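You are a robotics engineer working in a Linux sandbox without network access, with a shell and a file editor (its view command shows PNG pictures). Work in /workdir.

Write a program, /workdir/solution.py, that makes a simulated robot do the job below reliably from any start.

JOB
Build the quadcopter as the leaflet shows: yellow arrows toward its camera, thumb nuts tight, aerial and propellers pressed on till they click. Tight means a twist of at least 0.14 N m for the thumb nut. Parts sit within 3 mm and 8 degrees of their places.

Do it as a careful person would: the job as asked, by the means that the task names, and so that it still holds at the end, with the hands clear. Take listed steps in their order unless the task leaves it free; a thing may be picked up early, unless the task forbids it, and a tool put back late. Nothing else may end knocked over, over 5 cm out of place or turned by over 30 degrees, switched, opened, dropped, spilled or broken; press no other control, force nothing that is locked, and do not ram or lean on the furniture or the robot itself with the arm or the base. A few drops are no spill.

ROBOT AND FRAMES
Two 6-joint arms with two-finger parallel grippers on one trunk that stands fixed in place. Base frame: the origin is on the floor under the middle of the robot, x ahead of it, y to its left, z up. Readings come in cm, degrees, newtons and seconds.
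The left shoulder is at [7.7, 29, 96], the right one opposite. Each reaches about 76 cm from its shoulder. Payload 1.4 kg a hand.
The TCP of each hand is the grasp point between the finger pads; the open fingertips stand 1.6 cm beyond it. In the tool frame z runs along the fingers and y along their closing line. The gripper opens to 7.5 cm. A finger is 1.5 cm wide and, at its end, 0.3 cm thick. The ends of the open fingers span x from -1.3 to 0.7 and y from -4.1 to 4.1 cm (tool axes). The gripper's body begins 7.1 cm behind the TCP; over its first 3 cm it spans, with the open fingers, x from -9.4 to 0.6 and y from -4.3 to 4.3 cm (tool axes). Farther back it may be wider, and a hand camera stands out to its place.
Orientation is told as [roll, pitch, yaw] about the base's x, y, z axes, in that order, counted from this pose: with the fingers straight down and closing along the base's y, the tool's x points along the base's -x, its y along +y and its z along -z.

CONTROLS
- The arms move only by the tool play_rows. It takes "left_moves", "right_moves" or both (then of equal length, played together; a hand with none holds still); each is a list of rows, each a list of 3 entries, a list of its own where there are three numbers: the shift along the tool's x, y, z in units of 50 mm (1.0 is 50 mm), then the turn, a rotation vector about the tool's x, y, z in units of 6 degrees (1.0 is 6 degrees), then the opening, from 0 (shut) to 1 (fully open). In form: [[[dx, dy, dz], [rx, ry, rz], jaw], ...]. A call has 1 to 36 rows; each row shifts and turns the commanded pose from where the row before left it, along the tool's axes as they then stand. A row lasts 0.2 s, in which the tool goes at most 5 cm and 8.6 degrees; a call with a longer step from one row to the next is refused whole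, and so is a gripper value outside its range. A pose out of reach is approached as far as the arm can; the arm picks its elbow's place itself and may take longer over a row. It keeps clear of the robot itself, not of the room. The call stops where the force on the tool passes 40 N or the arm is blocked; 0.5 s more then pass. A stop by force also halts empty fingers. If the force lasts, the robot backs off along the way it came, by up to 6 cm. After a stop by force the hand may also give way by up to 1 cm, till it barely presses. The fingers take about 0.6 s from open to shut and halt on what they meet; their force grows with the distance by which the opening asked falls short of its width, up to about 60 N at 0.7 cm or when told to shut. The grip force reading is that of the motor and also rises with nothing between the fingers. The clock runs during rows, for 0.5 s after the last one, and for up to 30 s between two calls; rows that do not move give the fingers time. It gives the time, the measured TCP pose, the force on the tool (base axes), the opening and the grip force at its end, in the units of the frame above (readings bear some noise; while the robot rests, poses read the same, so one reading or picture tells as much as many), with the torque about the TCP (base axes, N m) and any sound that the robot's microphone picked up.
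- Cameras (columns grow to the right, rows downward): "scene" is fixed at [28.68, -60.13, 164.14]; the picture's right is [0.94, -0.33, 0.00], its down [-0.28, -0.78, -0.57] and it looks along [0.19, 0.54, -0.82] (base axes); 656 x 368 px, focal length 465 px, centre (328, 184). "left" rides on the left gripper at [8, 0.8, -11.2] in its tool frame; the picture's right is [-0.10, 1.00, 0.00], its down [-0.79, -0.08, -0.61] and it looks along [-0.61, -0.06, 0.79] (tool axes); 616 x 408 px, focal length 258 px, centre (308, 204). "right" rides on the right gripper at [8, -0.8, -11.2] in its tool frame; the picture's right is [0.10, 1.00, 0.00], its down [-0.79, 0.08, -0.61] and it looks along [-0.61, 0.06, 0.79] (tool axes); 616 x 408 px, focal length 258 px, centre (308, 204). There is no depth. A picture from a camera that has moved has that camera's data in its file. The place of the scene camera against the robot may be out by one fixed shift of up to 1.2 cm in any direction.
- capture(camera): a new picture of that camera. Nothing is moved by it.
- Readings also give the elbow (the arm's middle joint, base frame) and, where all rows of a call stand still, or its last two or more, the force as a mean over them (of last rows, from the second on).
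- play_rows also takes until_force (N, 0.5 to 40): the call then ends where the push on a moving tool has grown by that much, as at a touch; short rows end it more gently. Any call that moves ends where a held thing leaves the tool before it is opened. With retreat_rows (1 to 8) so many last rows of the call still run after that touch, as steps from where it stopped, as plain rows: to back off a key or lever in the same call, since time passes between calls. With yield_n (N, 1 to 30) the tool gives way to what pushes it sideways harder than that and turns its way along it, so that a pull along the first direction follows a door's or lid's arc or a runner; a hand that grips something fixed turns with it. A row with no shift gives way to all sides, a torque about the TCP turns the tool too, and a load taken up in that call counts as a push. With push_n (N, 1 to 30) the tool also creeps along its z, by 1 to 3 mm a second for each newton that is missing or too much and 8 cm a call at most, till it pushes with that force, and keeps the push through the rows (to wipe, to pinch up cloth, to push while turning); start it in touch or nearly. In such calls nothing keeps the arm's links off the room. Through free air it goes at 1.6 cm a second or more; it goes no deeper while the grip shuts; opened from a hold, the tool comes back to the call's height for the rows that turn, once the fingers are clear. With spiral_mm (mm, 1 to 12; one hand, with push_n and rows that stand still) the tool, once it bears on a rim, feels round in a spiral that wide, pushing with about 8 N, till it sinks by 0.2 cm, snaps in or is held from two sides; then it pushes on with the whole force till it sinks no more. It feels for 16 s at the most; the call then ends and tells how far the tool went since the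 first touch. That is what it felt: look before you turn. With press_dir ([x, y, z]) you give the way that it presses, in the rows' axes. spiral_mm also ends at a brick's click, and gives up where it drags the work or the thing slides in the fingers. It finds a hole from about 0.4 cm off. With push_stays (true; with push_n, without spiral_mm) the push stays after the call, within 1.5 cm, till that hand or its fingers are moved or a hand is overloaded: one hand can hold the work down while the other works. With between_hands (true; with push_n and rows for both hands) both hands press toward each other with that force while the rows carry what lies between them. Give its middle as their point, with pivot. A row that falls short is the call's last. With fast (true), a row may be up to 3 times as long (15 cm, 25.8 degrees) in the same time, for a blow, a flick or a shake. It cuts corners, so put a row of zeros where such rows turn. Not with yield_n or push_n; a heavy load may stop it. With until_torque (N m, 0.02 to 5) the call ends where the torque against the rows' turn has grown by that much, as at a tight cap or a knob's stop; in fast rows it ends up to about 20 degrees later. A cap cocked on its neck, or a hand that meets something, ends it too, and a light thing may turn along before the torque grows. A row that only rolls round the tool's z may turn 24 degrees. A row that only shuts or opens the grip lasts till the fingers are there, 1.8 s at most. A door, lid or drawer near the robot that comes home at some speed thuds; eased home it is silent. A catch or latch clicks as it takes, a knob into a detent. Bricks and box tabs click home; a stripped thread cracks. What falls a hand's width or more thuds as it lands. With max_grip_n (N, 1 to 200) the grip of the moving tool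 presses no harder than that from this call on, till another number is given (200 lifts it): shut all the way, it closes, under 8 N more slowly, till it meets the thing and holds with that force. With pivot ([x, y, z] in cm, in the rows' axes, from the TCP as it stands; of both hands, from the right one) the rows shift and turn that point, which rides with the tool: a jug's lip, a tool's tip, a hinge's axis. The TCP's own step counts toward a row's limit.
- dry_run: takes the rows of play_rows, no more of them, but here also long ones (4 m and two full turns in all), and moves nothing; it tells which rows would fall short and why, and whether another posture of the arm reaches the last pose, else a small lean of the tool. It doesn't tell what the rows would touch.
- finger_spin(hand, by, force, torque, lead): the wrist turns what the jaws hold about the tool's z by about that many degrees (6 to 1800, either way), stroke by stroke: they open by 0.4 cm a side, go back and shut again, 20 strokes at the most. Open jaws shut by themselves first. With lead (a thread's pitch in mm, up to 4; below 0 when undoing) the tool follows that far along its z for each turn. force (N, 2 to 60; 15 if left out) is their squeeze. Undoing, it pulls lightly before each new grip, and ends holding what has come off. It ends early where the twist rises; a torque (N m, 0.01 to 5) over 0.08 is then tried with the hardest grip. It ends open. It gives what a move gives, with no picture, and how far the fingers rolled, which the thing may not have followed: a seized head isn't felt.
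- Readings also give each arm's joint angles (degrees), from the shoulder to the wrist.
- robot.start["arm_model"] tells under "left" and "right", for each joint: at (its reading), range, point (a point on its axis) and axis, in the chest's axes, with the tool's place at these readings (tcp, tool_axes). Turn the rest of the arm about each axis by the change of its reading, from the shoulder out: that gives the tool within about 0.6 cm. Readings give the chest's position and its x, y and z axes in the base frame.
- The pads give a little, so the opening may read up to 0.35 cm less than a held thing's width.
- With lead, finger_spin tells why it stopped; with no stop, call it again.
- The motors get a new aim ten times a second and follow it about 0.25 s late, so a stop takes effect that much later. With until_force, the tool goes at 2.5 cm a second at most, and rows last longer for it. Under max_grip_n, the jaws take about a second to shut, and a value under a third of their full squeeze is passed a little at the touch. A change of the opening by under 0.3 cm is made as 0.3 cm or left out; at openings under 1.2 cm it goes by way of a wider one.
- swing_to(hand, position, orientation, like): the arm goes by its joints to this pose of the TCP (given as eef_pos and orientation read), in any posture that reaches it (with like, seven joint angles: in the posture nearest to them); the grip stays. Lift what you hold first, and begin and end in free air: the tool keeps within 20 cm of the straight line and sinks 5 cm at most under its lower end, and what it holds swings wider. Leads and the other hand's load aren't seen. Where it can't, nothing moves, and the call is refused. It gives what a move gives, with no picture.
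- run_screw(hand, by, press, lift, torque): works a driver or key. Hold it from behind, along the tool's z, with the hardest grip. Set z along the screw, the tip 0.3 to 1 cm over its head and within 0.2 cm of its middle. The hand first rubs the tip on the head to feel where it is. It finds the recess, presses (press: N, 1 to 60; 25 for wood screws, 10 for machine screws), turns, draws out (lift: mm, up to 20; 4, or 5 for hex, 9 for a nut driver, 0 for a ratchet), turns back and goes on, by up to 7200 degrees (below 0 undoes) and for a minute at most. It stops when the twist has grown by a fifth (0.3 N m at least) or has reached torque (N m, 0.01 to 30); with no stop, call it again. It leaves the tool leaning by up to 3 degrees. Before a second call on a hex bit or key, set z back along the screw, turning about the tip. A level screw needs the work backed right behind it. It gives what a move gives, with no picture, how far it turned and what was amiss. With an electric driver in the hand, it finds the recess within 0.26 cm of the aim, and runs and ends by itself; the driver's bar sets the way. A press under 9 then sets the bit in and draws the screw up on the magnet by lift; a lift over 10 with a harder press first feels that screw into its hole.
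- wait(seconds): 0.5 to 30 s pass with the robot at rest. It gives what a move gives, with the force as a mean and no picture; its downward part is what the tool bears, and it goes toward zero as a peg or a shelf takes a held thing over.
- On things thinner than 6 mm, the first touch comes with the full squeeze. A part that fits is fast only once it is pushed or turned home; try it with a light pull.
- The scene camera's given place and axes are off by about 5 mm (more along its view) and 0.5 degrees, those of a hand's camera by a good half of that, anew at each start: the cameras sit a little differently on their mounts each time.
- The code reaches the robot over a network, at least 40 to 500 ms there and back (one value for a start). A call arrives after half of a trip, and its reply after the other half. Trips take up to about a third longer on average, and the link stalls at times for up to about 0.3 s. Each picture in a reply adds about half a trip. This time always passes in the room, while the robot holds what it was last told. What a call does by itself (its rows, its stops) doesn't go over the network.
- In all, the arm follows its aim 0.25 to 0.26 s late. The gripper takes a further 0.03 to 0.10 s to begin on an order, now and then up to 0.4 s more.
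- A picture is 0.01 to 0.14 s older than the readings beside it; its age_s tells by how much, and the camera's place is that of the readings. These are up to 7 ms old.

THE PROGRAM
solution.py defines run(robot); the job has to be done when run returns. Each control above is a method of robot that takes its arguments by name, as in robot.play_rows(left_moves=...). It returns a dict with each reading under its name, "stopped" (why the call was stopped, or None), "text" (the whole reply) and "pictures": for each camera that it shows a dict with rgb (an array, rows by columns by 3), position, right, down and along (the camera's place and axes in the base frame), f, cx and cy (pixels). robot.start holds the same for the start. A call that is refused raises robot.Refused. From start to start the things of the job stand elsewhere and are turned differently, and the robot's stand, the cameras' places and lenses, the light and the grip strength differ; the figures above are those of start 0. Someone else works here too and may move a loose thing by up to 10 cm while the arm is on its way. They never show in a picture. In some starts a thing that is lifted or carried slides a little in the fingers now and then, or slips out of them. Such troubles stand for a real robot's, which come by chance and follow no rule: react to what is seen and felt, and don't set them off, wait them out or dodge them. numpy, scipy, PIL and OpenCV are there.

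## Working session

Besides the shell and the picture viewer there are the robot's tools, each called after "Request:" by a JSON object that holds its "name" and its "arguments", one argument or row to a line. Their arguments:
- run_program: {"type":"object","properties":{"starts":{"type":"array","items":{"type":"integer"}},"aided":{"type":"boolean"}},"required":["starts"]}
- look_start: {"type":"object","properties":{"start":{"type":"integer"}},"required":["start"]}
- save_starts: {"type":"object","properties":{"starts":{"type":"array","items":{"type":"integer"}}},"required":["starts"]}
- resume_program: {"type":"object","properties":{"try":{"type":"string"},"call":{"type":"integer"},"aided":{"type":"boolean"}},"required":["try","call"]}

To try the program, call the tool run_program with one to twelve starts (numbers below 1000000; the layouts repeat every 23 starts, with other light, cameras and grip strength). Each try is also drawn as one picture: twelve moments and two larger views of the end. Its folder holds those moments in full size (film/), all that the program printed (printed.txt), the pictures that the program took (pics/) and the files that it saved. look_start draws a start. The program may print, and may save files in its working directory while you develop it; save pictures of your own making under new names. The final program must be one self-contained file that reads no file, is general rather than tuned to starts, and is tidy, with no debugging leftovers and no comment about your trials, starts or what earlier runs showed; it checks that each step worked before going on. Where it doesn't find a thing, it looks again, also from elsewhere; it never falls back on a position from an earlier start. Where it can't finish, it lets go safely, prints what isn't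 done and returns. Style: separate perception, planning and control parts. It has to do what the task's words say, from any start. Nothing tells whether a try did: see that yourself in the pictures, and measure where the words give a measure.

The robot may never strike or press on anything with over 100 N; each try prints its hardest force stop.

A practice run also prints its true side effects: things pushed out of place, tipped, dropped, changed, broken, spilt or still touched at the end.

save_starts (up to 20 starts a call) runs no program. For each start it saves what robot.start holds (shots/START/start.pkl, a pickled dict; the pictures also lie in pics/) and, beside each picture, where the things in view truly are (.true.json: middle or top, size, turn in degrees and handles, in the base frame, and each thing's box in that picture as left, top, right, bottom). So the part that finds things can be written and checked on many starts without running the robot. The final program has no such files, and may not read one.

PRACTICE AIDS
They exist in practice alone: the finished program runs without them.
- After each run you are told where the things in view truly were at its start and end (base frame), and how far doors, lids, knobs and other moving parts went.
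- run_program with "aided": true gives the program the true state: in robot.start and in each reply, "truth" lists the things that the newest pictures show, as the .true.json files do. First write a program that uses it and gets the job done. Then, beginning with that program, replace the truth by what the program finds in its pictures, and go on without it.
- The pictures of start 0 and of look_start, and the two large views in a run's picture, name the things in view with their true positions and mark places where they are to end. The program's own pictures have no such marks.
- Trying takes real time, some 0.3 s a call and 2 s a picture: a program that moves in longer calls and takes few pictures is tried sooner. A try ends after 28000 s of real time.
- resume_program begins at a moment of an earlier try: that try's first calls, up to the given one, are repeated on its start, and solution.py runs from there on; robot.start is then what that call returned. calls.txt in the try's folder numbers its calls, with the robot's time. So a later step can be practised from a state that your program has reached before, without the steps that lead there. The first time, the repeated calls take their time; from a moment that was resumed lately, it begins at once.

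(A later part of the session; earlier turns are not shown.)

```bash
cd /workdir; cat src/60_plan.py
```

```text
# =================================================================================== planning: room

def tool_pose(position, bearing, lean, spin=0.0):
    """The fingers lean from straight down toward a bearing, and are then spun about their own axis."""
    return moved(turn(Z, bearing) @ turn(Y, -np.asarray(lean)) @ pose(FINGERS_DOWN) @ turn(Z, spin), position)


def thinned(points, spacing):
    return points[np.unique(np.round(points / spacing), axis=0, return_index=True)[1]]


CAMERA = box((-1.5, 1.5), (-2.2, 2.2), (-2.6, 0.2), "dark").placed(shift(8, 0, -11.2) @ turn(Y, rad(-37.7)))
HAND = Shape([*PALM.solids, CAMERA, box((-2, 8.5), (-0.8, 0.8), (-13.3, -11.7), "dark"),
              box((-9.4, -5), (-4.3, 4.3), (-7.1, -5.3), "dark"), rod(3.6, (-20, -13), "dark", at=(-4.4, 0), sides=8)], spacing=0.5)


def hand_clouds():
    """Points on the fingertips, the fingers and the rest of the hand, each with the side that it opens to."""
    finger = FINGERS[0]
    end, root = (np.array([(x, y, z) for x in (least, 0.6) for y in (inner, outer)]) for z, least, inner, outer in FINGER_SECTIONS[:2])
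    faces = np.linspace((end[:2] + end[2:]) / 2, (root[:2] + root[2:]) / 2, 4)[1:]
    tip = np.vstack([rows.reshape(-1, 3) for rows in (np.linspace(end, root, 10), np.linspace(end[:2], end[2:], 5)[1:-1], faces)])
    shank = thinned(finger.cloud[finger.cloud[:, 2] < -1.2], 1.2)
    rest = np.vstack([CAMERA.corners, thinned(HAND.cloud, 2.2)])
    pairs = [np.vstack([np.c_[points * [1, side, 1], np.full(len(points), side / 2)] for side in (1, -1)]) for points in (tip, shank)]
    return *pairs, np.c_[rest, np.zeros(len(rest))]


FINGERTIPS, SHANKS, HAND_BULK = hand_clouds()
LINE_OF_SIGHT = np.linspace(CAMERA.corners.mean(0), Z, 14)[:-3]


def finger_points(width):
    points = np.vstack([FINGERTIPS, SHANKS])
    return points[:, :3] + points[:, 3:] * Y * width


# What stands round the mat, in its axes: the table, the leaflet behind the mat, and room for other things.
SURROUNDINGS = Shape([box((-21.5, 40), (-60, 60), (-1, TABLE_TOP - MAT_TOP), "white"), box((29, 40), (-60, 60), (0, 30), "white"),
                      Solid([(x, y, z) for x, z in ((21.5, 0), (40, 0), (29, 28), (40, 28)) for y in (-20, 20)], "white"),
                      *(box((-21, 40), (56 * side, 60 * side), (0, 10), "white") for side in (1, -1))], spacing=20)


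class Relief:
    """The heights of bodies on a grid, once for each of three margins round them."""
    CELL, MARGINS, LOW, SIZE = 0.1, (1, 4, 10), np.array([15, -80]), (950, 1600)

    def __init__(self, bodies):
        self.heights = np.zeros((len(self.MARGINS), *self.SIZE), np.float32)
        for body in bodies:
            (i, j), patch = self._patch(body.shape, body.pose.tobytes())
            field = self.heights[:, i:i + patch.shape[1], j:j + patch.shape[2]]
            np.maximum(field, patch[:, :field.shape[1], :field.shape[2]], out=field)

    @classmethod
    @functools.lru_cache(200)
    def _patch(cls, shape, packed_pose):
        """The first cell and the heights of the piece of the grid that one body covers."""
        at = moved(np.frombuffer(packed_pose).reshape(4, 4), np.r_[-cls.LOW, 0])
        cells = apply(at, shape.corners)[:, :2] / cls.CELL
        first = np.maximum(cells.min(0) - max(cls.MARGINS) - 1, 0).astype(int)
        heights = np.zeros(np.maximum(cells.max(0) + max(cls.MARGINS) + 2 - first, 1).astype(int), np.float32)
        normals = shape.normals @ at[:3, :3].T
        planes = np.split(np.c_[normals, shape.levels + normals @ at[:3, 3]], shape.starts[1:])
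        for solid, own in zip(shape.solids, planes):
            corners, own = apply(at, solid.corners), own[own[:, 2] > 0.15]
            outline = cv2.convexHull(np.round(8 * (corners[:, :2] / cls.CELL - first - 0.5))[:, ::-1].astype(np.int32))
            i, j = np.nonzero(cv2.fillConvexPoly(np.zeros(heights.shape, np.uint8), outline, 1, shift=3))
            tops = (own[:, 3] - (np.c_[i, j] + first + 0.5) * cls.CELL @ own[:, :2].T) / own[:, 2]
            heights[i, j] = np.maximum(heights[i, j], tops.min(1, initial=corners[:, 2].max()))
        discs = [cv2.getStructuringElement(cv2.MORPH_ELLIPSE, (2 * margin + 1,) * 2) for margin in cls.MARGINS]
        return first, np.array([cv2.dilate(heights, disc) for disc in discs])

    def gaps(self, poses, points, margins, widths=0.0):
        """For each margin and pose, the least height of the points over the relief.

        A fourth column of the points tells what share of the width they move along y.
        """
        points = np.c_[points[:, :3], np.ones(len(points)), points[:, 3:].sum(1)].T.astype(np.float32)
        rows = np.concatenate([poses[:, :3], poses[:, :3, 1:2] * np.reshape(widths, (-1, 1, 1))], 2).astype(np.float32)
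        rows[:, :2, 3] -= self.LOW
        rows[:, :2] /= self.CELL
        gaps = np.zeros((len(margins), len(poses)))
        for first in range(0, len(poses), 1000):
            x, y, z = np.swapaxes(rows[first:first + 1000], 0, 1) @ points
            cells = x.astype(np.int32) * self.SIZE[1] + y.astype(np.int32)
            gaps[:, first:first + 1000] = [(z - self.heights[k].take(cells, mode="clip")).min(1) for k in margins]
        return gaps

    def hand_cost(self, tools, widths, openings):
        """How tight it is for a hand to come straight down to these poses and shut; infinite where it would touch."""
        costs, rows = np.zeros(len(tools)), np.arange(len(tools))
        checks = [(FINGERTIPS, openings, (0, 1, 2), 0.12, 0.4), (HAND_BULK, openings, (2,), 0.4, 2),
                  (SHANKS, openings, (1, 2), 0.35, 0.8), (FINGERTIPS, widths, (0,), 0.12, 0.13)]
        for cloud, apart, margins, least, ample in checks:
            gaps = self.gaps(tools[rows], cloud, margins, apart[rows])
            costs[rows] += np.where(gaps[0] < least, np.inf, 0.5 * np.clip((ample - gaps) / (ample - least), 0, 1).sum(0))
            rows = rows[np.isfinite(costs[rows])]
        return costs

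    def sight_cost(self, tools):
        """How badly a hand's camera sees what the fingers are to take at these poses: hidden, or from too low."""
        hidden = np.clip(-self.gaps(moved(tools, 1.3 * Z), LINE_OF_SIGHT, [2])[0], 0, 1)
        return 3 * hidden + 8 * np.maximum(-tools[:, 2, 0] - 0.64, 0) ** 1.5

    def part_cost(self, kind, poses):
        """Infinite where a part that comes straight down to these poses would be too near to something."""
        return np.where(self.gaps(poses, kind.shape.cloud, [1])[0] > -0.1, 0, np.inf)


# A nut is turned so far to start it on its thread, and then by strokes of so many rows of this step.
FIRST_TWIST, STROKE_ROWS, STROKE_STEP = rad(24), [2, 3, 4, 5], rad(8)
# A board that is hard to grip where it lies is drawn so far at a time.
DRAG_LENGTH = 4.5


def reach_cost(chain, tools, rise=3.0):
    """How near to the arm's limits it is to be at these poses, and so far over them."""
    room = chain.room(tools)
    rows = room > 0.2
    room[rows] = np.minimum(room[rows], chain.room(moved(tools[rows], rise * Z)) + 0.2)
    return np.where(room > 0.2, 0.3 * np.maximum(3.5 - room, 0) + np.maximum(1.5 - room, 0) ** 2, np.inf)


def strain_cost(chain, tools):
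    """How ill the arm's posture suits work in touch at these poses: nearly straight, or with the wrist near a limit."""
    sideways = np.abs(chain.joints_for(tools)[:, 4] - np.pi / 2)
    return np.maximum(3.5 - chain.room(tools), 0) ** 2 / 3 + (np.maximum(sideways - rad(40), 0) / rad(15)) ** 2


def repeat_cost(tried, tools):
    """How like these poses are to those that have been tried."""
    return sum(1.5 * np.exp(-np.sum((offset(tool, tools) / np.r_[[1.5] * 3, rad([25] * 3)]) ** 2, -1)) for tool in tried)


def twist_cost(chain, tools, axes, angle):
    """How hard it is for the arm to turn its tool clockwise by this angle, from these poses and about uprights through these points."""
    ends = turn(Z, -angle, axes) @ tools
    swing = np.abs(chain.joints_for(ends) - chain.joints_for(tools))[:, 1:4].max(1) / angle
    return reach_cost(chain, ends, 1) + strain_cost(chain, ends) + strain_cost(chain, tools) + 2 * swing ** 2


def push_cost(chain, kind, poses, tools):
    """How hard it is for the arm to press a part home, or to screw it on, with its tool at these poses."""
    if kind is NUT:
        return twist_cost(chain, tools, poses[:, :3, 3], FIRST_TWIST)
    joints = chain.joints_for(tools)
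    lead = kind.push * chain.lead(joints, (inverse(tools) @ poses)[:, :3, 3], kind in PROPELLERS)
    beyond = np.maximum(chain.limits[:, 0] - joints - 1.3 * lead, joints + 1.3 * lead - chain.limits[:, 1])
    return (np.abs(lead).max(1) / rad(8)) ** 2 + np.maximum(beyond, 0).sum(1) / rad(2)


# ================================================================================== planning: grips

# A way to hold a part: the tool's pose and the point between the pads in the part's axes, the width
# there, the cost, and what it adds to the cost to fit the part with this grip.
Grip = collections.namedtuple("Grip", "pose site width cost fitting")
LEANS = [-40, -35, -30, -20, -10, 0, 10, 20, 30, 35, 40, 45, 50, 55, 60]


def lean_cost(degrees):
    return 0.3 * ((degrees - 15) / 25) ** 2


def handle(site, bearings, width, depths, leans=LEANS, cost=0.0, fitting=0.0, axes=np.eye(4)):
    """Grips on a site of a part, from bearings and with leans in degrees, and with the fingertips so far past it."""
    return [Grip(moved(axes @ tool_pose((0, 0, 0), rad(bearing), rad(lean)), site) @ shift(0.38 * max(depth, 0), 0, depth - 1.55),
                 site, width, cost + 1.2 * (max(depths) - depth), fitting + lean_cost(lean))
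            for bearing in bearings for lean in leans for depth in depths]


def board_handle(foot, bearings, width, gaps, leans=(*LEANS, 65), cost=0.0, fitting=0.0):
    """Grips on something that stands on a board, with the lowest edge of the fingertips so far over its foot."""
    grips = []
    for bearing, lean, gap in itertools.product(bearings, leans, gaps):
        edge = np.clip(lean / 40, -1, 1)
        tool = tool_pose(foot + (gap + 0.6 * (1 - abs(edge)) * abs(np.sin(rad(lean)))) * Z, rad(bearing), rad(lean))
        grips.append(Grip(tool @ shift(-0.6 * edge, 0, -1.55), foot + 0.8 * Z, width, cost + 5 * (gap - gaps[0]), fitting + lean_cost(lean)))
    return grips


def end_handle(site, width, depths, cost, pitch=0.0):
    """Grips that shut along a part's z, or so far off it, while it lies on its side."""
    return [grip for side in (1, -1) for grip in handle(site, (0, 180), width, depths, LEANS, cost, np.inf, turn(X, pitch + side * np.pi / 2))]


def handles_of(kind):
    along, across, all_round, over = (0, 180), (90, 270), range(0, 360, 30), range(-140, 141, 5)
    if kind in (ORANGE_ARM, BLUE_ARM):
        return [*(grip for x, fitting in ((2.4, 0), (3.6, 0.4), (6.0, 2.5)) for grip in handle((x, 0, 0.45), along, 1.56, (0.45, 0.7, 1.0), fitting=fitting)),
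                *handle((-1, 0, 0.6), along, 1.62, (0.1, 0.4), cost=2, fitting=np.inf),
                *handle((MOTOR_OUT, 0, 1.75), all_round, 2.72, [0.2], LEANS[3:], 0.7, 6),
                *handle((MOTOR_OUT, 0, 1.9), across, 2.72, (0.4, 0.9), over[::2], 1, np.inf),
                *handle((MOTOR_OUT, 0, -0.9), across, 1.55, [0.4], range(-180, 180, 10), 1, np.inf)]
    if kind is POWER_BOARD:
        return [grip for bearing, width in zip(range(0, 360, 90), (3.22, 3.36) * 2) for back, cost in ((0, 0), (0.6, 0.5), (1, 2))
                for grip in board_handle(apply(turn(Z, rad(bearing)), (-back, 0, BOARD_THICK)), [bearing], width, (0.25, 0.5), cost=cost)]
    if kind is DECK:
        return [*(grip for x in (0, -1.2, 1.2) for grip in board_handle((x, 0, BOARD_THICK), along, 3.0, (0.25, 0.5), cost=0.6 * abs(x))),
                *board_handle((0, 0, BOARD_THICK), across, 5.0, (0.25, 0.5), cost=0.4),
                *board_handle((-SOCKET_BACK, 0, 1.74), range(0, 360, 15), 1.52, [0.25], range(0, 71, 5), 2, 1.5)]
    if kind is SPACER:
        return handle((0, 0, 1.55), [0], 1.27, (0.2, 0.5, 0.8), over)
    if kind is NUT:
        return handle((0, 0, 0.85), [0], 2.1, (0, 0.2, 0.45), over)
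    if kind is AERIAL:
        pin_in_sight, pin_hidden = [lean for lean in over if lean >= 15], [lean for lean in over if lean < 15]
        return [*(grip for leans, fitting in ((pin_in_sight, 0), (pin_hidden, np.inf))
                  for grip in handle((0, 0, 5.85), [0], 3.8, (0.5, 1.0, 1.4), leans, 0, fitting)),
                *handle((0, 0, 1.45), [0], 1.24, (-0.1, 0.3), over, 1, np.inf),
                *handle((0, 0, 3.2), [0], 0.6, [0.4], over, 1.2, np.inf), *end_handle((0, 1.2, 6.03), 1.49, (0.1, 0.5), 1.2)]
    return [*handle((0, 0, 0.85), along, 1.57, (0.1, 0.3, 0.55)),
            *(grip for z, cost in ((1.35, 0.5), (1.55, 0.7), (1.75, 1.1))
              for grip in handle((0, 0, z), across, 1.57, (0, 0.4), [*range(-100, 30, 10), *range(30, 101, 5)], cost, 2.5)),
            *end_handle((0, 0, 1), 2.0, (-0.1, 0.3), 1),
            *(grip for side in (1, -1) for grip in end_handle((2.6 * side, 0, 0.54), 0.2, (-0.1, 0.3), 2.5, side * BLADE_PITCH[kind.name]))]


# Rows of grips that can be used: the gripped part's pose, the grip's number, and the hand's pose, width and opening.
Options = collections.namedtuple("Options", "poses grips tools widths openings costs")


class Grips:
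    """The ways of holding one kind of part. Its twins are the turns that leave it as it is."""
    PLAY, LEAST_PLAY = 0.45, 0.25
    PLAY_COSTS = {LEAST_PLAY: 2.0, 0.5: 0.6, 0.85: 0.0, 1.4: 0.0}

    def __init__(self, kind):
        self.kind = kind
        grips = [grip for grip in handles_of(kind) if self._shuts(grip, 0)]
        self.poses, self.sites, self.widths, self.costs, self.fitting = map(np.array, zip(*grips))
        self.costs += [2.0 * (not self._shuts(grip, 0.3)) for grip in grips]
        spins = turn(Z, rad(np.arange(0, 360, 15.0)))
        self.twins = (kind.symmetries[:, None] @ spins).reshape(-1, 4, 4) if kind.is_round else kind.symmetries

    def _shuts(self, grip, miss):
        """Whether the fingers reach a grip's site before they meet the part elsewhere, even if they miss it by so much."""
        misses = miss * unit(np.cross(grip.pose[:3, 1], Z + 1e-3 * grip.pose[:3, 2])) * np.array([1, -1])[:, None]
        return self.kind.shape.depth(apply(moved(grip.pose, misses), finger_points(grip.width + 0.1)).reshape(-1, 3)).max() < 0.1

    def at(self, poses, costs=0.0, play=PLAY):
        """The grips from above on the part at each of these poses."""
        tools = poses[:, None] @ self.poses
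        turns, grips = np.nonzero((tools[..., 2, 2] < -0.4) & (np.abs(tools[..., 2, 1]) < 0.6))
        costs = np.broadcast_to(costs, len(poses))[turns] + self.costs[grips]
        return Options(poses[turns], grips, tools[turns, grips], self.widths[grips], self.widths[grips] + 2 * play, costs)

    def loosely(self, at):
        """The grips on a part that lies so, with those that turn it a little as the fingers shut on it."""
< truncated lines 253-477 >
...pot_table(kind, False, rest, steps, relief))))
        for rest, steps, taking, leaving, poses in layers * 4:
            onward = (taking + np.minimum(goals.costs, spots.costs)).min((1, 2)) + self.MOVE_COST + 1.5 * (rest[2, 2] < 0.9)
            carried = cdist(steps[:, :2, 3], [part.middle[:2] for part in parts]).min(1)
            totals = leaving + (onward + 0.025 * carried)[:, None, None]
            for hand, (best, costs) in enumerate(zip(totals.argmin(0), totals.min(0))):
                spots.offer(hand, np.arange(len(best)), costs, lambda row: Leaving(poses(best[row], hand, row), None, steps[best[row]] @ rest))

    def _free_places(self, kind, rest, relief):
        """Random shifts and turns that bring a part from its rest to where it lies free on the mat."""
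        places = apply(self.scene.mat.pose, RANDOM.uniform([-16, -40, 0], [12, 40, 0], (3000, 3)))
        steps = shift(*places.T[:2]) @ turn(Z, RANDOM.uniform(-np.pi, np.pi, len(places)))
        corners = apply(steps @ rest, kind.shape.corners[::4])
        steps = steps[beyond_mat(self.scene.mat, corners).max(1) < -1]
        return steps[relief.gaps(moved(steps @ rest, -MAT_TOP / 2 * Z), thinned(kind.shape.cloud, 0.8), [2])[0] > 0]

    def _spot_table(self, kind, taking, rest, steps, relief):
        """The cost for each spot, hand and grip, and a function that gives the pose of the part gripped so."""
        grips, middle = grips_of(kind), shift(*self.scene.mat.pose[:2, 3])
        at = middle @ rest
        found = grips.usable(grips.at(at @ grips.twins) if taking else grips.lapsing(at), at, Relief([self.scene.mat]))
        steps = steps @ inverse(middle)
        tools = steps[:, None] @ found.tools
        reach = np.array([reach_cost(chain, tools.reshape(-1, 4, 4)).reshape(tools.shape[:2]) for chain in self.scene.chains])
        spots, rows = np.nonzero(np.isfinite(reach).any(0))
        room = relief.hand_cost(tools[spots, rows], found.widths[rows], found.openings[rows]) + found.costs[rows]
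        room += relief.sight_cost(tools[spots, rows]) if taking else 0
        table = np.full((len(steps), len(SIDES), len(grips.poses)), np.inf)
        chosen = np.zeros(table.shape, int)
        for hand, costs in enumerate(room + reach[:, spots, rows]):
            order = np.argsort(-costs)
            cells = spots[order], hand, found.grips[rows[order]]
            table[cells], chosen[cells] = costs[order], rows[order]
        return table, lambda spot, hand, grip: steps[spot] @ found.poses[chosen[spot, hand, grip]]

    def awkwardness(self, part):
        """The cost of the best way to take up a part, if no loose one were in the way."""
        return self._takings([part], part.kind, self.fixed_relief(), Relief([])).costs.min()

    def dragging(self, board):
        """The hand that can best draw a board nearer with its shut fingertips pressed on the rim, and its poses on the way."""
        rim = apply(board.pose, [(x, y, BOARD_THICK) for x, y in itertools.product((-3.1, 0, 3.1), repeat=2) if x or y])
        others = self.fixed_relief([part for part in self.scene.loose if part is not board])
        own, drags = Relief([board]), []
        for (side, chain), swerve in itertools.product(zip(SIDES, self.scene.chains), rad([-40, -20, 0, 20, 40])):
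            bearing = heading(board.middle - chain.foot)
            way = apply(turn(Z, bearing + swerve), -DRAG_LENGTH * X)
            tools = tool_pose(rim[:, None, None], bearing + rad([[-25], [0], [25]]), rad([25, 35, 40, 45, 50])).reshape(-1, 4, 4) @ shift(-0.6, 0, -1.55)
            shut = np.zeros(len(tools))
            costs = sum(relief.hand_cost(moved(tools, share * way + 0.4 * Z), shut, shut) for relief, share in ((own, 0), (others, 0), (others, 1)))
            costs += reach_cost(chain, tools) - 0.1 * (tools[:, :3, 3] - board.middle) @ way + RANDOM.uniform(0, 0.5, len(tools))
            blocked = np.isinf(others.part_cost(board.kind, moved(board.pose, np.linspace(0.3, 1, 4)[:, None] * way + 0.4 * Z))).mean()
            drags.append((costs.min() + 4 * blocked + abs(swerve), side, moved(tools[costs.argmin()], np.linspace(0, 1, 9)[:, None] * way)))
        cost, side, tools = min(drags, key=lambda drag: drag[0])
        if np.isinf(cost):
            raise ValueError(f"no hand can get at the {board.kind.name}")
        return side, tools

    def stroke(self, slot):
        """The hand that can best give a seated nut clockwise strokes, and its poses on the way; the first is noted as tried."""
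        leans, axis = rad(np.arange(-20, 61, 5)), slot.goal[:3, 3]
        tips = np.c_[0.35 * np.sin(leans), 0 * leans, 0.35 + 0.55 * np.abs(np.sin(leans))]
        tools = shift(*axis) @ turn(Z, rad(np.arange(0, 360, 3.0))) @ (tool_pose(tips, 0, leans) @ shift(z=-1.55))[:, None]
        tools, rows = np.tile(tools.reshape(-1, 4, 4), (len(STROKE_ROWS), 1, 1)), np.repeat(STROKE_ROWS, tools[..., 0, 0].size)
        relief, widths = self.fixed_relief(self.scene.loose, slot.part), np.full(len(tools), 2 * NUT.shape.high[0])
        costs = np.mean([relief.hand_cost(turn(Z, -share * rows * STROKE_STEP, axis) @ tools, widths, widths + 2 * Grips.LEAST_PLAY)
                         for share in np.linspace(0, 1, 5)], 0)
        costs += 2 * tools[:, 2, 2] + 12 / rows + repeat_cost(slot.tried, tools) * slot.tightenings
        costs = np.array([costs + reach_cost(chain, tools) + twist_cost(chain, tools, axis, rows * STROKE_STEP) for chain in self.scene.chains])
        hand, best = np.unravel_index(costs.argmin(), costs.shape)
        if np.isinf(costs[hand, best]):
            raise ValueError(f"no hand can get at the {slot.name}")
        slot.tried.append(tools[best])
        return SIDES[hand], turn(Z, -STROKE_STEP * np.arange(rows[best] + 1), axis) @ tools[best]

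    @staticmethod
    def _best(kind, takings, leavings):
        totals, grips = takings.costs + leavings.costs, grips_of(kind)
        best = hand, grip = np.unravel_index(totals.argmin(), totals.shape)
        if np.isfinite(totals[best]):
            return Move(SIDES[hand], grips.poses[grip], grips.widths[grip], takings.ways[best], leavings.ways[best], totals[best])
        return None


# ================================================================================= planning: routes

# Balls round the hand and the wrist: x, y, z and radius in the tool's axes.
HAND_BALLS = np.array([(0, 0, 0, 1.9), (-1, 2.5, -1, 2.7), (-1, -2.5, -1, 2.7), (-3, 0, -4.5, 5.2), (-4.4, 0, -8, 6),
                       (-4.4, 0, -13, 4), (-4.4, 0, -17, 5), (8.6, 0, -12, 2.7), (3.5, 0, -12.5, 2.2)])
FOREARM_RADIUS, ARMS_APART = 4.5, 5.2
# Left hand's stations for the survey: x, y, z, and bearing, lean and spin in degrees.
SURVEY = [(60, 40, 92, -30, 30, 45), (54, 48, 88, -30, 15, 45), (48, 48, 88, 0, 0, 90), (36, 48, 88, -30, 30, 0),
          (42, 32, 88, 30, 15, -45), (60, 32, 92, 30, 30, 0), (54, 24, 92, 0, 15, 0), (42, 24, 88, 0, -10, 0),
          (36, 0, 92, 0, 15, 0), (48, 0, 92, -30, 15, 90), (54, 8, 92, -30, 15, 90), (60, 24, 92, -30, 15, 90)]


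def survey_stations(relief, scatter):
    """Pairs of poses; the right hand goes round the mirrored stations half a round later, which keeps the hands apart."""
    left = np.array(SURVEY, float)
    stations = np.vstack([left, np.roll(left * [1, -1, 1, -1, 1, -1], len(left) // 2, axis=0)])
    stations += scatter * RANDOM.uniform([-3, -3, 0, -8, -5, -15], [0, 3, 0, 8, 5, 15], stations.shape)
    tools = tool_pose(stations[:, :3], *rad(stations[:, 3:].T))
    tools[:, 2, 3] += np.clip(3 - relief.gaps(tools, np.vstack([FINGERTIPS, HAND_BULK]), [2], FULL_OPENING)[0], 0, 6)
    return zip(*np.split(tools, 2))


def approach(tool, height):
    """The pose so high over this one from which the fingers come in aslant, the more so the more they lean."""
    return moved(tool, height * Z - 1.4 * tool[:3, 2] * [1, 1, 0])


def overlook(tool):
    """The pose over this one from which the hand's camera looks well down on what the fingers are to take."""
    return approach(tool, max(3, 7 - (tool[:3, :3] @ LINE_OF_SIGHT[0])[2]))


def lead_in(part, grasp):
    """From how far beside a grasp the fingers slide in: those that shut along a propeller's blades come from its dome."""
    return 0.6 * part.pose[:3, 2] * [1, 1, 0] * (part.kind in PROPELLERS and abs(grasp[0, 1]) > 0.8)


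def home_pose(chain):
    return tool_pose((44, 40 * chain.sign, 96), 0, rad(15))


def aside_pose(chain):
    return tool_pose((30, 48 * chain.sign, 100), 0, rad(15))


def paced(route, speed=1.0):
    """Thins a dense route out to one pose a row, easing in and out."""
    shifts = norm(np.diff(route[:, :3, 3], axis=0), axis=1) / 4.0
    turns = norm(rotvec(inverse(route[:-1]) @ route[1:]), axis=1) / rad(8)
    effort = np.r_[0, np.cumsum(np.maximum(shifts, turns))] / speed
    count = math.ceil(effort[-1] + 1.9)
    rates = np.minimum(np.minimum(np.arange(1, count + 1) * 0.35, (np.arange(count, 0, -1) - 0.6) * 0.35), 1)
    return route[np.minimum(np.searchsorted(effort, np.cumsum(rates) / rates.sum() * effort[-1]), len(route) - 1)]


def route_between(chain, start, goal, relief, load):
    """Rows of poses from start to goal: straight up, over the relief by even turns of the joints, straight down.

    The load holds the points of what is carried, in the tool's axes.
    """
    points = np.vstack([FINGERTIPS, SHANKS, HAND_BULK, np.c_[load, np.zeros(len(load))]])
    for level in np.arange(min(start[2, 3], goal[2, 3]), MAT_TOP + 30, 1.5):
        ends = np.array([moved(at, max(level - at[2, 3], 0) * Z) for at in (start, goal)])
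        swing = chain.true_tool(np.linspace(*chain.joints_for(chain.reachable(ends)), 120))
        away = np.minimum(*(norm(swing[:, :3, 3] - at[:3, 3], axis=1) + 5 * angle_between(swing[:, :3, 0], at[:3, 0]) for at in ends))
        gaps = np.minimum(*(relief.gaps(swing, points, [2], width)[0] for width in (0, FULL_OPENING)))
        if np.all(gaps > np.minimum(1 + 0.5 * away, 3)):
            break
    rise, descent = chain.reachable(blend(start, ends[0], 40)), chain.reachable(blend(ends[1], goal, 40))
    return paced(np.concatenate([[start], rise, swing[1:-1], descent]))


def arm_balls(chain, tools):
    """Balls round the forearm and the hand for each of these poses."""
    points = apply(chain.placement(), chain.forward(chain.joints_for(tools))[1])
    forearm = points[:, 2:3] + np.linspace(0, 1, 5)[:, None] * (points[:, 3:4] - points[:, 2:3])
    return np.concatenate([apply(tools, HAND_BALLS[:, :3]), forearm], 1), np.r_[HAND_BALLS[:, 3], [FOREARM_RADIUS] * 5]


def arm_gaps(chain, tools, other_chain, other_tools):
    """The gap between the two arms for each pair of their poses."""
    (a, radii), (b, other_radii) = arm_balls(chain, tools), arm_balls(other_chain, other_tools)
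    distances = cdist(a.reshape(-1, 3), b.reshape(-1, 3)).reshape(*a.shape[:2], *b.shape[:2])
    return (distances - radii[:, None, None] - other_radii).min((1, 3))


def staggered(chains, routes):
    """The two routes with one of them delayed as little as keeps the arms apart, or None if nothing does."""
    gaps = arm_gaps(chains[0], routes[0], chains[1], routes[1])
    clear = ndimage.minimum_filter(gaps, 3, mode="nearest") >= min(ARMS_APART, gaps[0, 0] - 0.7, gaps[-1, -1] - 0.7)
    lengths = np.array(gaps.shape)
    delays = [np.array([max(-k, 0), max(k, 0)]) for k in range(-lengths[1] - 1, lengths[0] + 2)]
    for delay in sorted(delays, key=lambda delay: ((lengths + delay).max(), delay.sum())):
        rows = np.clip(np.arange((lengths + delay).max())[:, None] - delay, 0, lengths - 1)
        if clear[rows[:, 0], rows[:, 1]].all():
            return [route[own] for route, own in zip(routes, rows.T)]
    return None


def viewpoints(chain, point, distances, slopes, relief):
    """Random free poses from which a hand's camera sees a point within these distances and slopes, and its lines of sight."""
    count = 5000
    bearings = heading(point - chain.foot) + RANDOM.uniform(-1.3, 1.3, count)
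    lenses = tool_pose((0, 0, 0), bearings, RANDOM.uniform(-0.2, 0.9, count), RANDOM.uniform(-1.5, 1.5, count)) @ chain.mount
    sights = (lenses[:, :3, :3] @ unit(RANDOM.uniform([-0.75, -0.5, 1], [0.75, -0.22, 1], (count, 3)))[..., None])[..., 0]
    lenses[:, :3, 3] = point - RANDOM.uniform(*distances, (count, 1)) * sights
    tools = lenses @ inverse(chain.mount)
    rows = np.flatnonzero((chain.room(tools) > 2) & (-sights[:, 2] > slopes[0]) & (-sights[:, 2] < slopes[1]))
    rows = rows[relief.gaps(tools[rows], np.vstack([FINGERTIPS, HAND_BULK]), [2], FULL_OPENING)[0] > 3]
    return tools[rows], point - lenses[rows, :3, 3]


def watch_pose(chain, present, point, other_chain, other_tools, other_width, relief, built, margin):
    """A pose clear of the other hand's, from which an idle hand's camera sees a point well past the first of these."""
    tools, sights = viewpoints(chain, point, (15, 30), (0.2, 0.8), relief)
    rows = arm_gaps(chain, tools, other_chain, other_tools).min(1) > ARMS_APART + margin
    if not rows.any():
        return None
    tools, sights = tools[rows], sights[rows]
    sideways = unit(np.cross(point - (other_tools[0] @ other_chain.mount)[:3, 3], Z))
    merits = np.abs(unit(sights) @ sideways) + 0.3 * unit(sights)[:, 2] - norm(sights, axis=1) / 25 - norm(tools[:, :3, 3] - present[:3, 3], axis=1) / 150
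    marks = np.array([(0.7 * a, 0.7 * b, z) for a, b in CORNERS for z in (0, 1)] + [(0, 0, 0.2)] * 4)
    eyes, towards = np.repeat(point - sights, len(marks), 0), (sights[:, None] + marks).reshape(-1, 3)
    hidden = np.zeros(len(eyes), bool)
    fingers = [Body(shape, other_tools[0] @ shift(y=side * other_width / 2)) for shape, side in zip(FINGERS, (1, -1))]
    for body in [Body(HAND, other_tools[0]), *fingers, *built]:
        hidden |= body.shape.cast(apply(inverse(body.pose), eyes), unit(towards) @ body.pose[:3, :3])[0] < norm(towards, axis=1) - 0.9
    return tools[np.argmax(merits - 2 * hidden.reshape(len(tools), -1).mean(1))]


def round_of(chains, point, count, relief):
    """So many pairs of poses from which the hands see a point from sides as different as can be."""
    choices, seen, pairs = [viewpoints(chain, point, (22, 34), (0.45, 1), relief) for chain in chains], [], []
    for _ in range(count):
        pair = [aside_pose(chain) for chain in chains]
        for own in np.argsort([norm(chain.foot - point) for chain in chains]):
            tools, sights = choices[own]
            rows = np.flatnonzero(arm_gaps(chains[own], tools, chains[1 - own], pair[1 - own][None])[:, 0] > ARMS_APART + 4)
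            if len(rows):
                novelty = cdist(unit(sights[rows]), seen).min(1) if seen else 0
                best = rows[np.argmax(novelty - norm(sights[rows], axis=1) / 40)]
                pair[own] = tools[best]
                seen.append(unit(sights[best]))
        pairs.append(pair)
    return pairs
```

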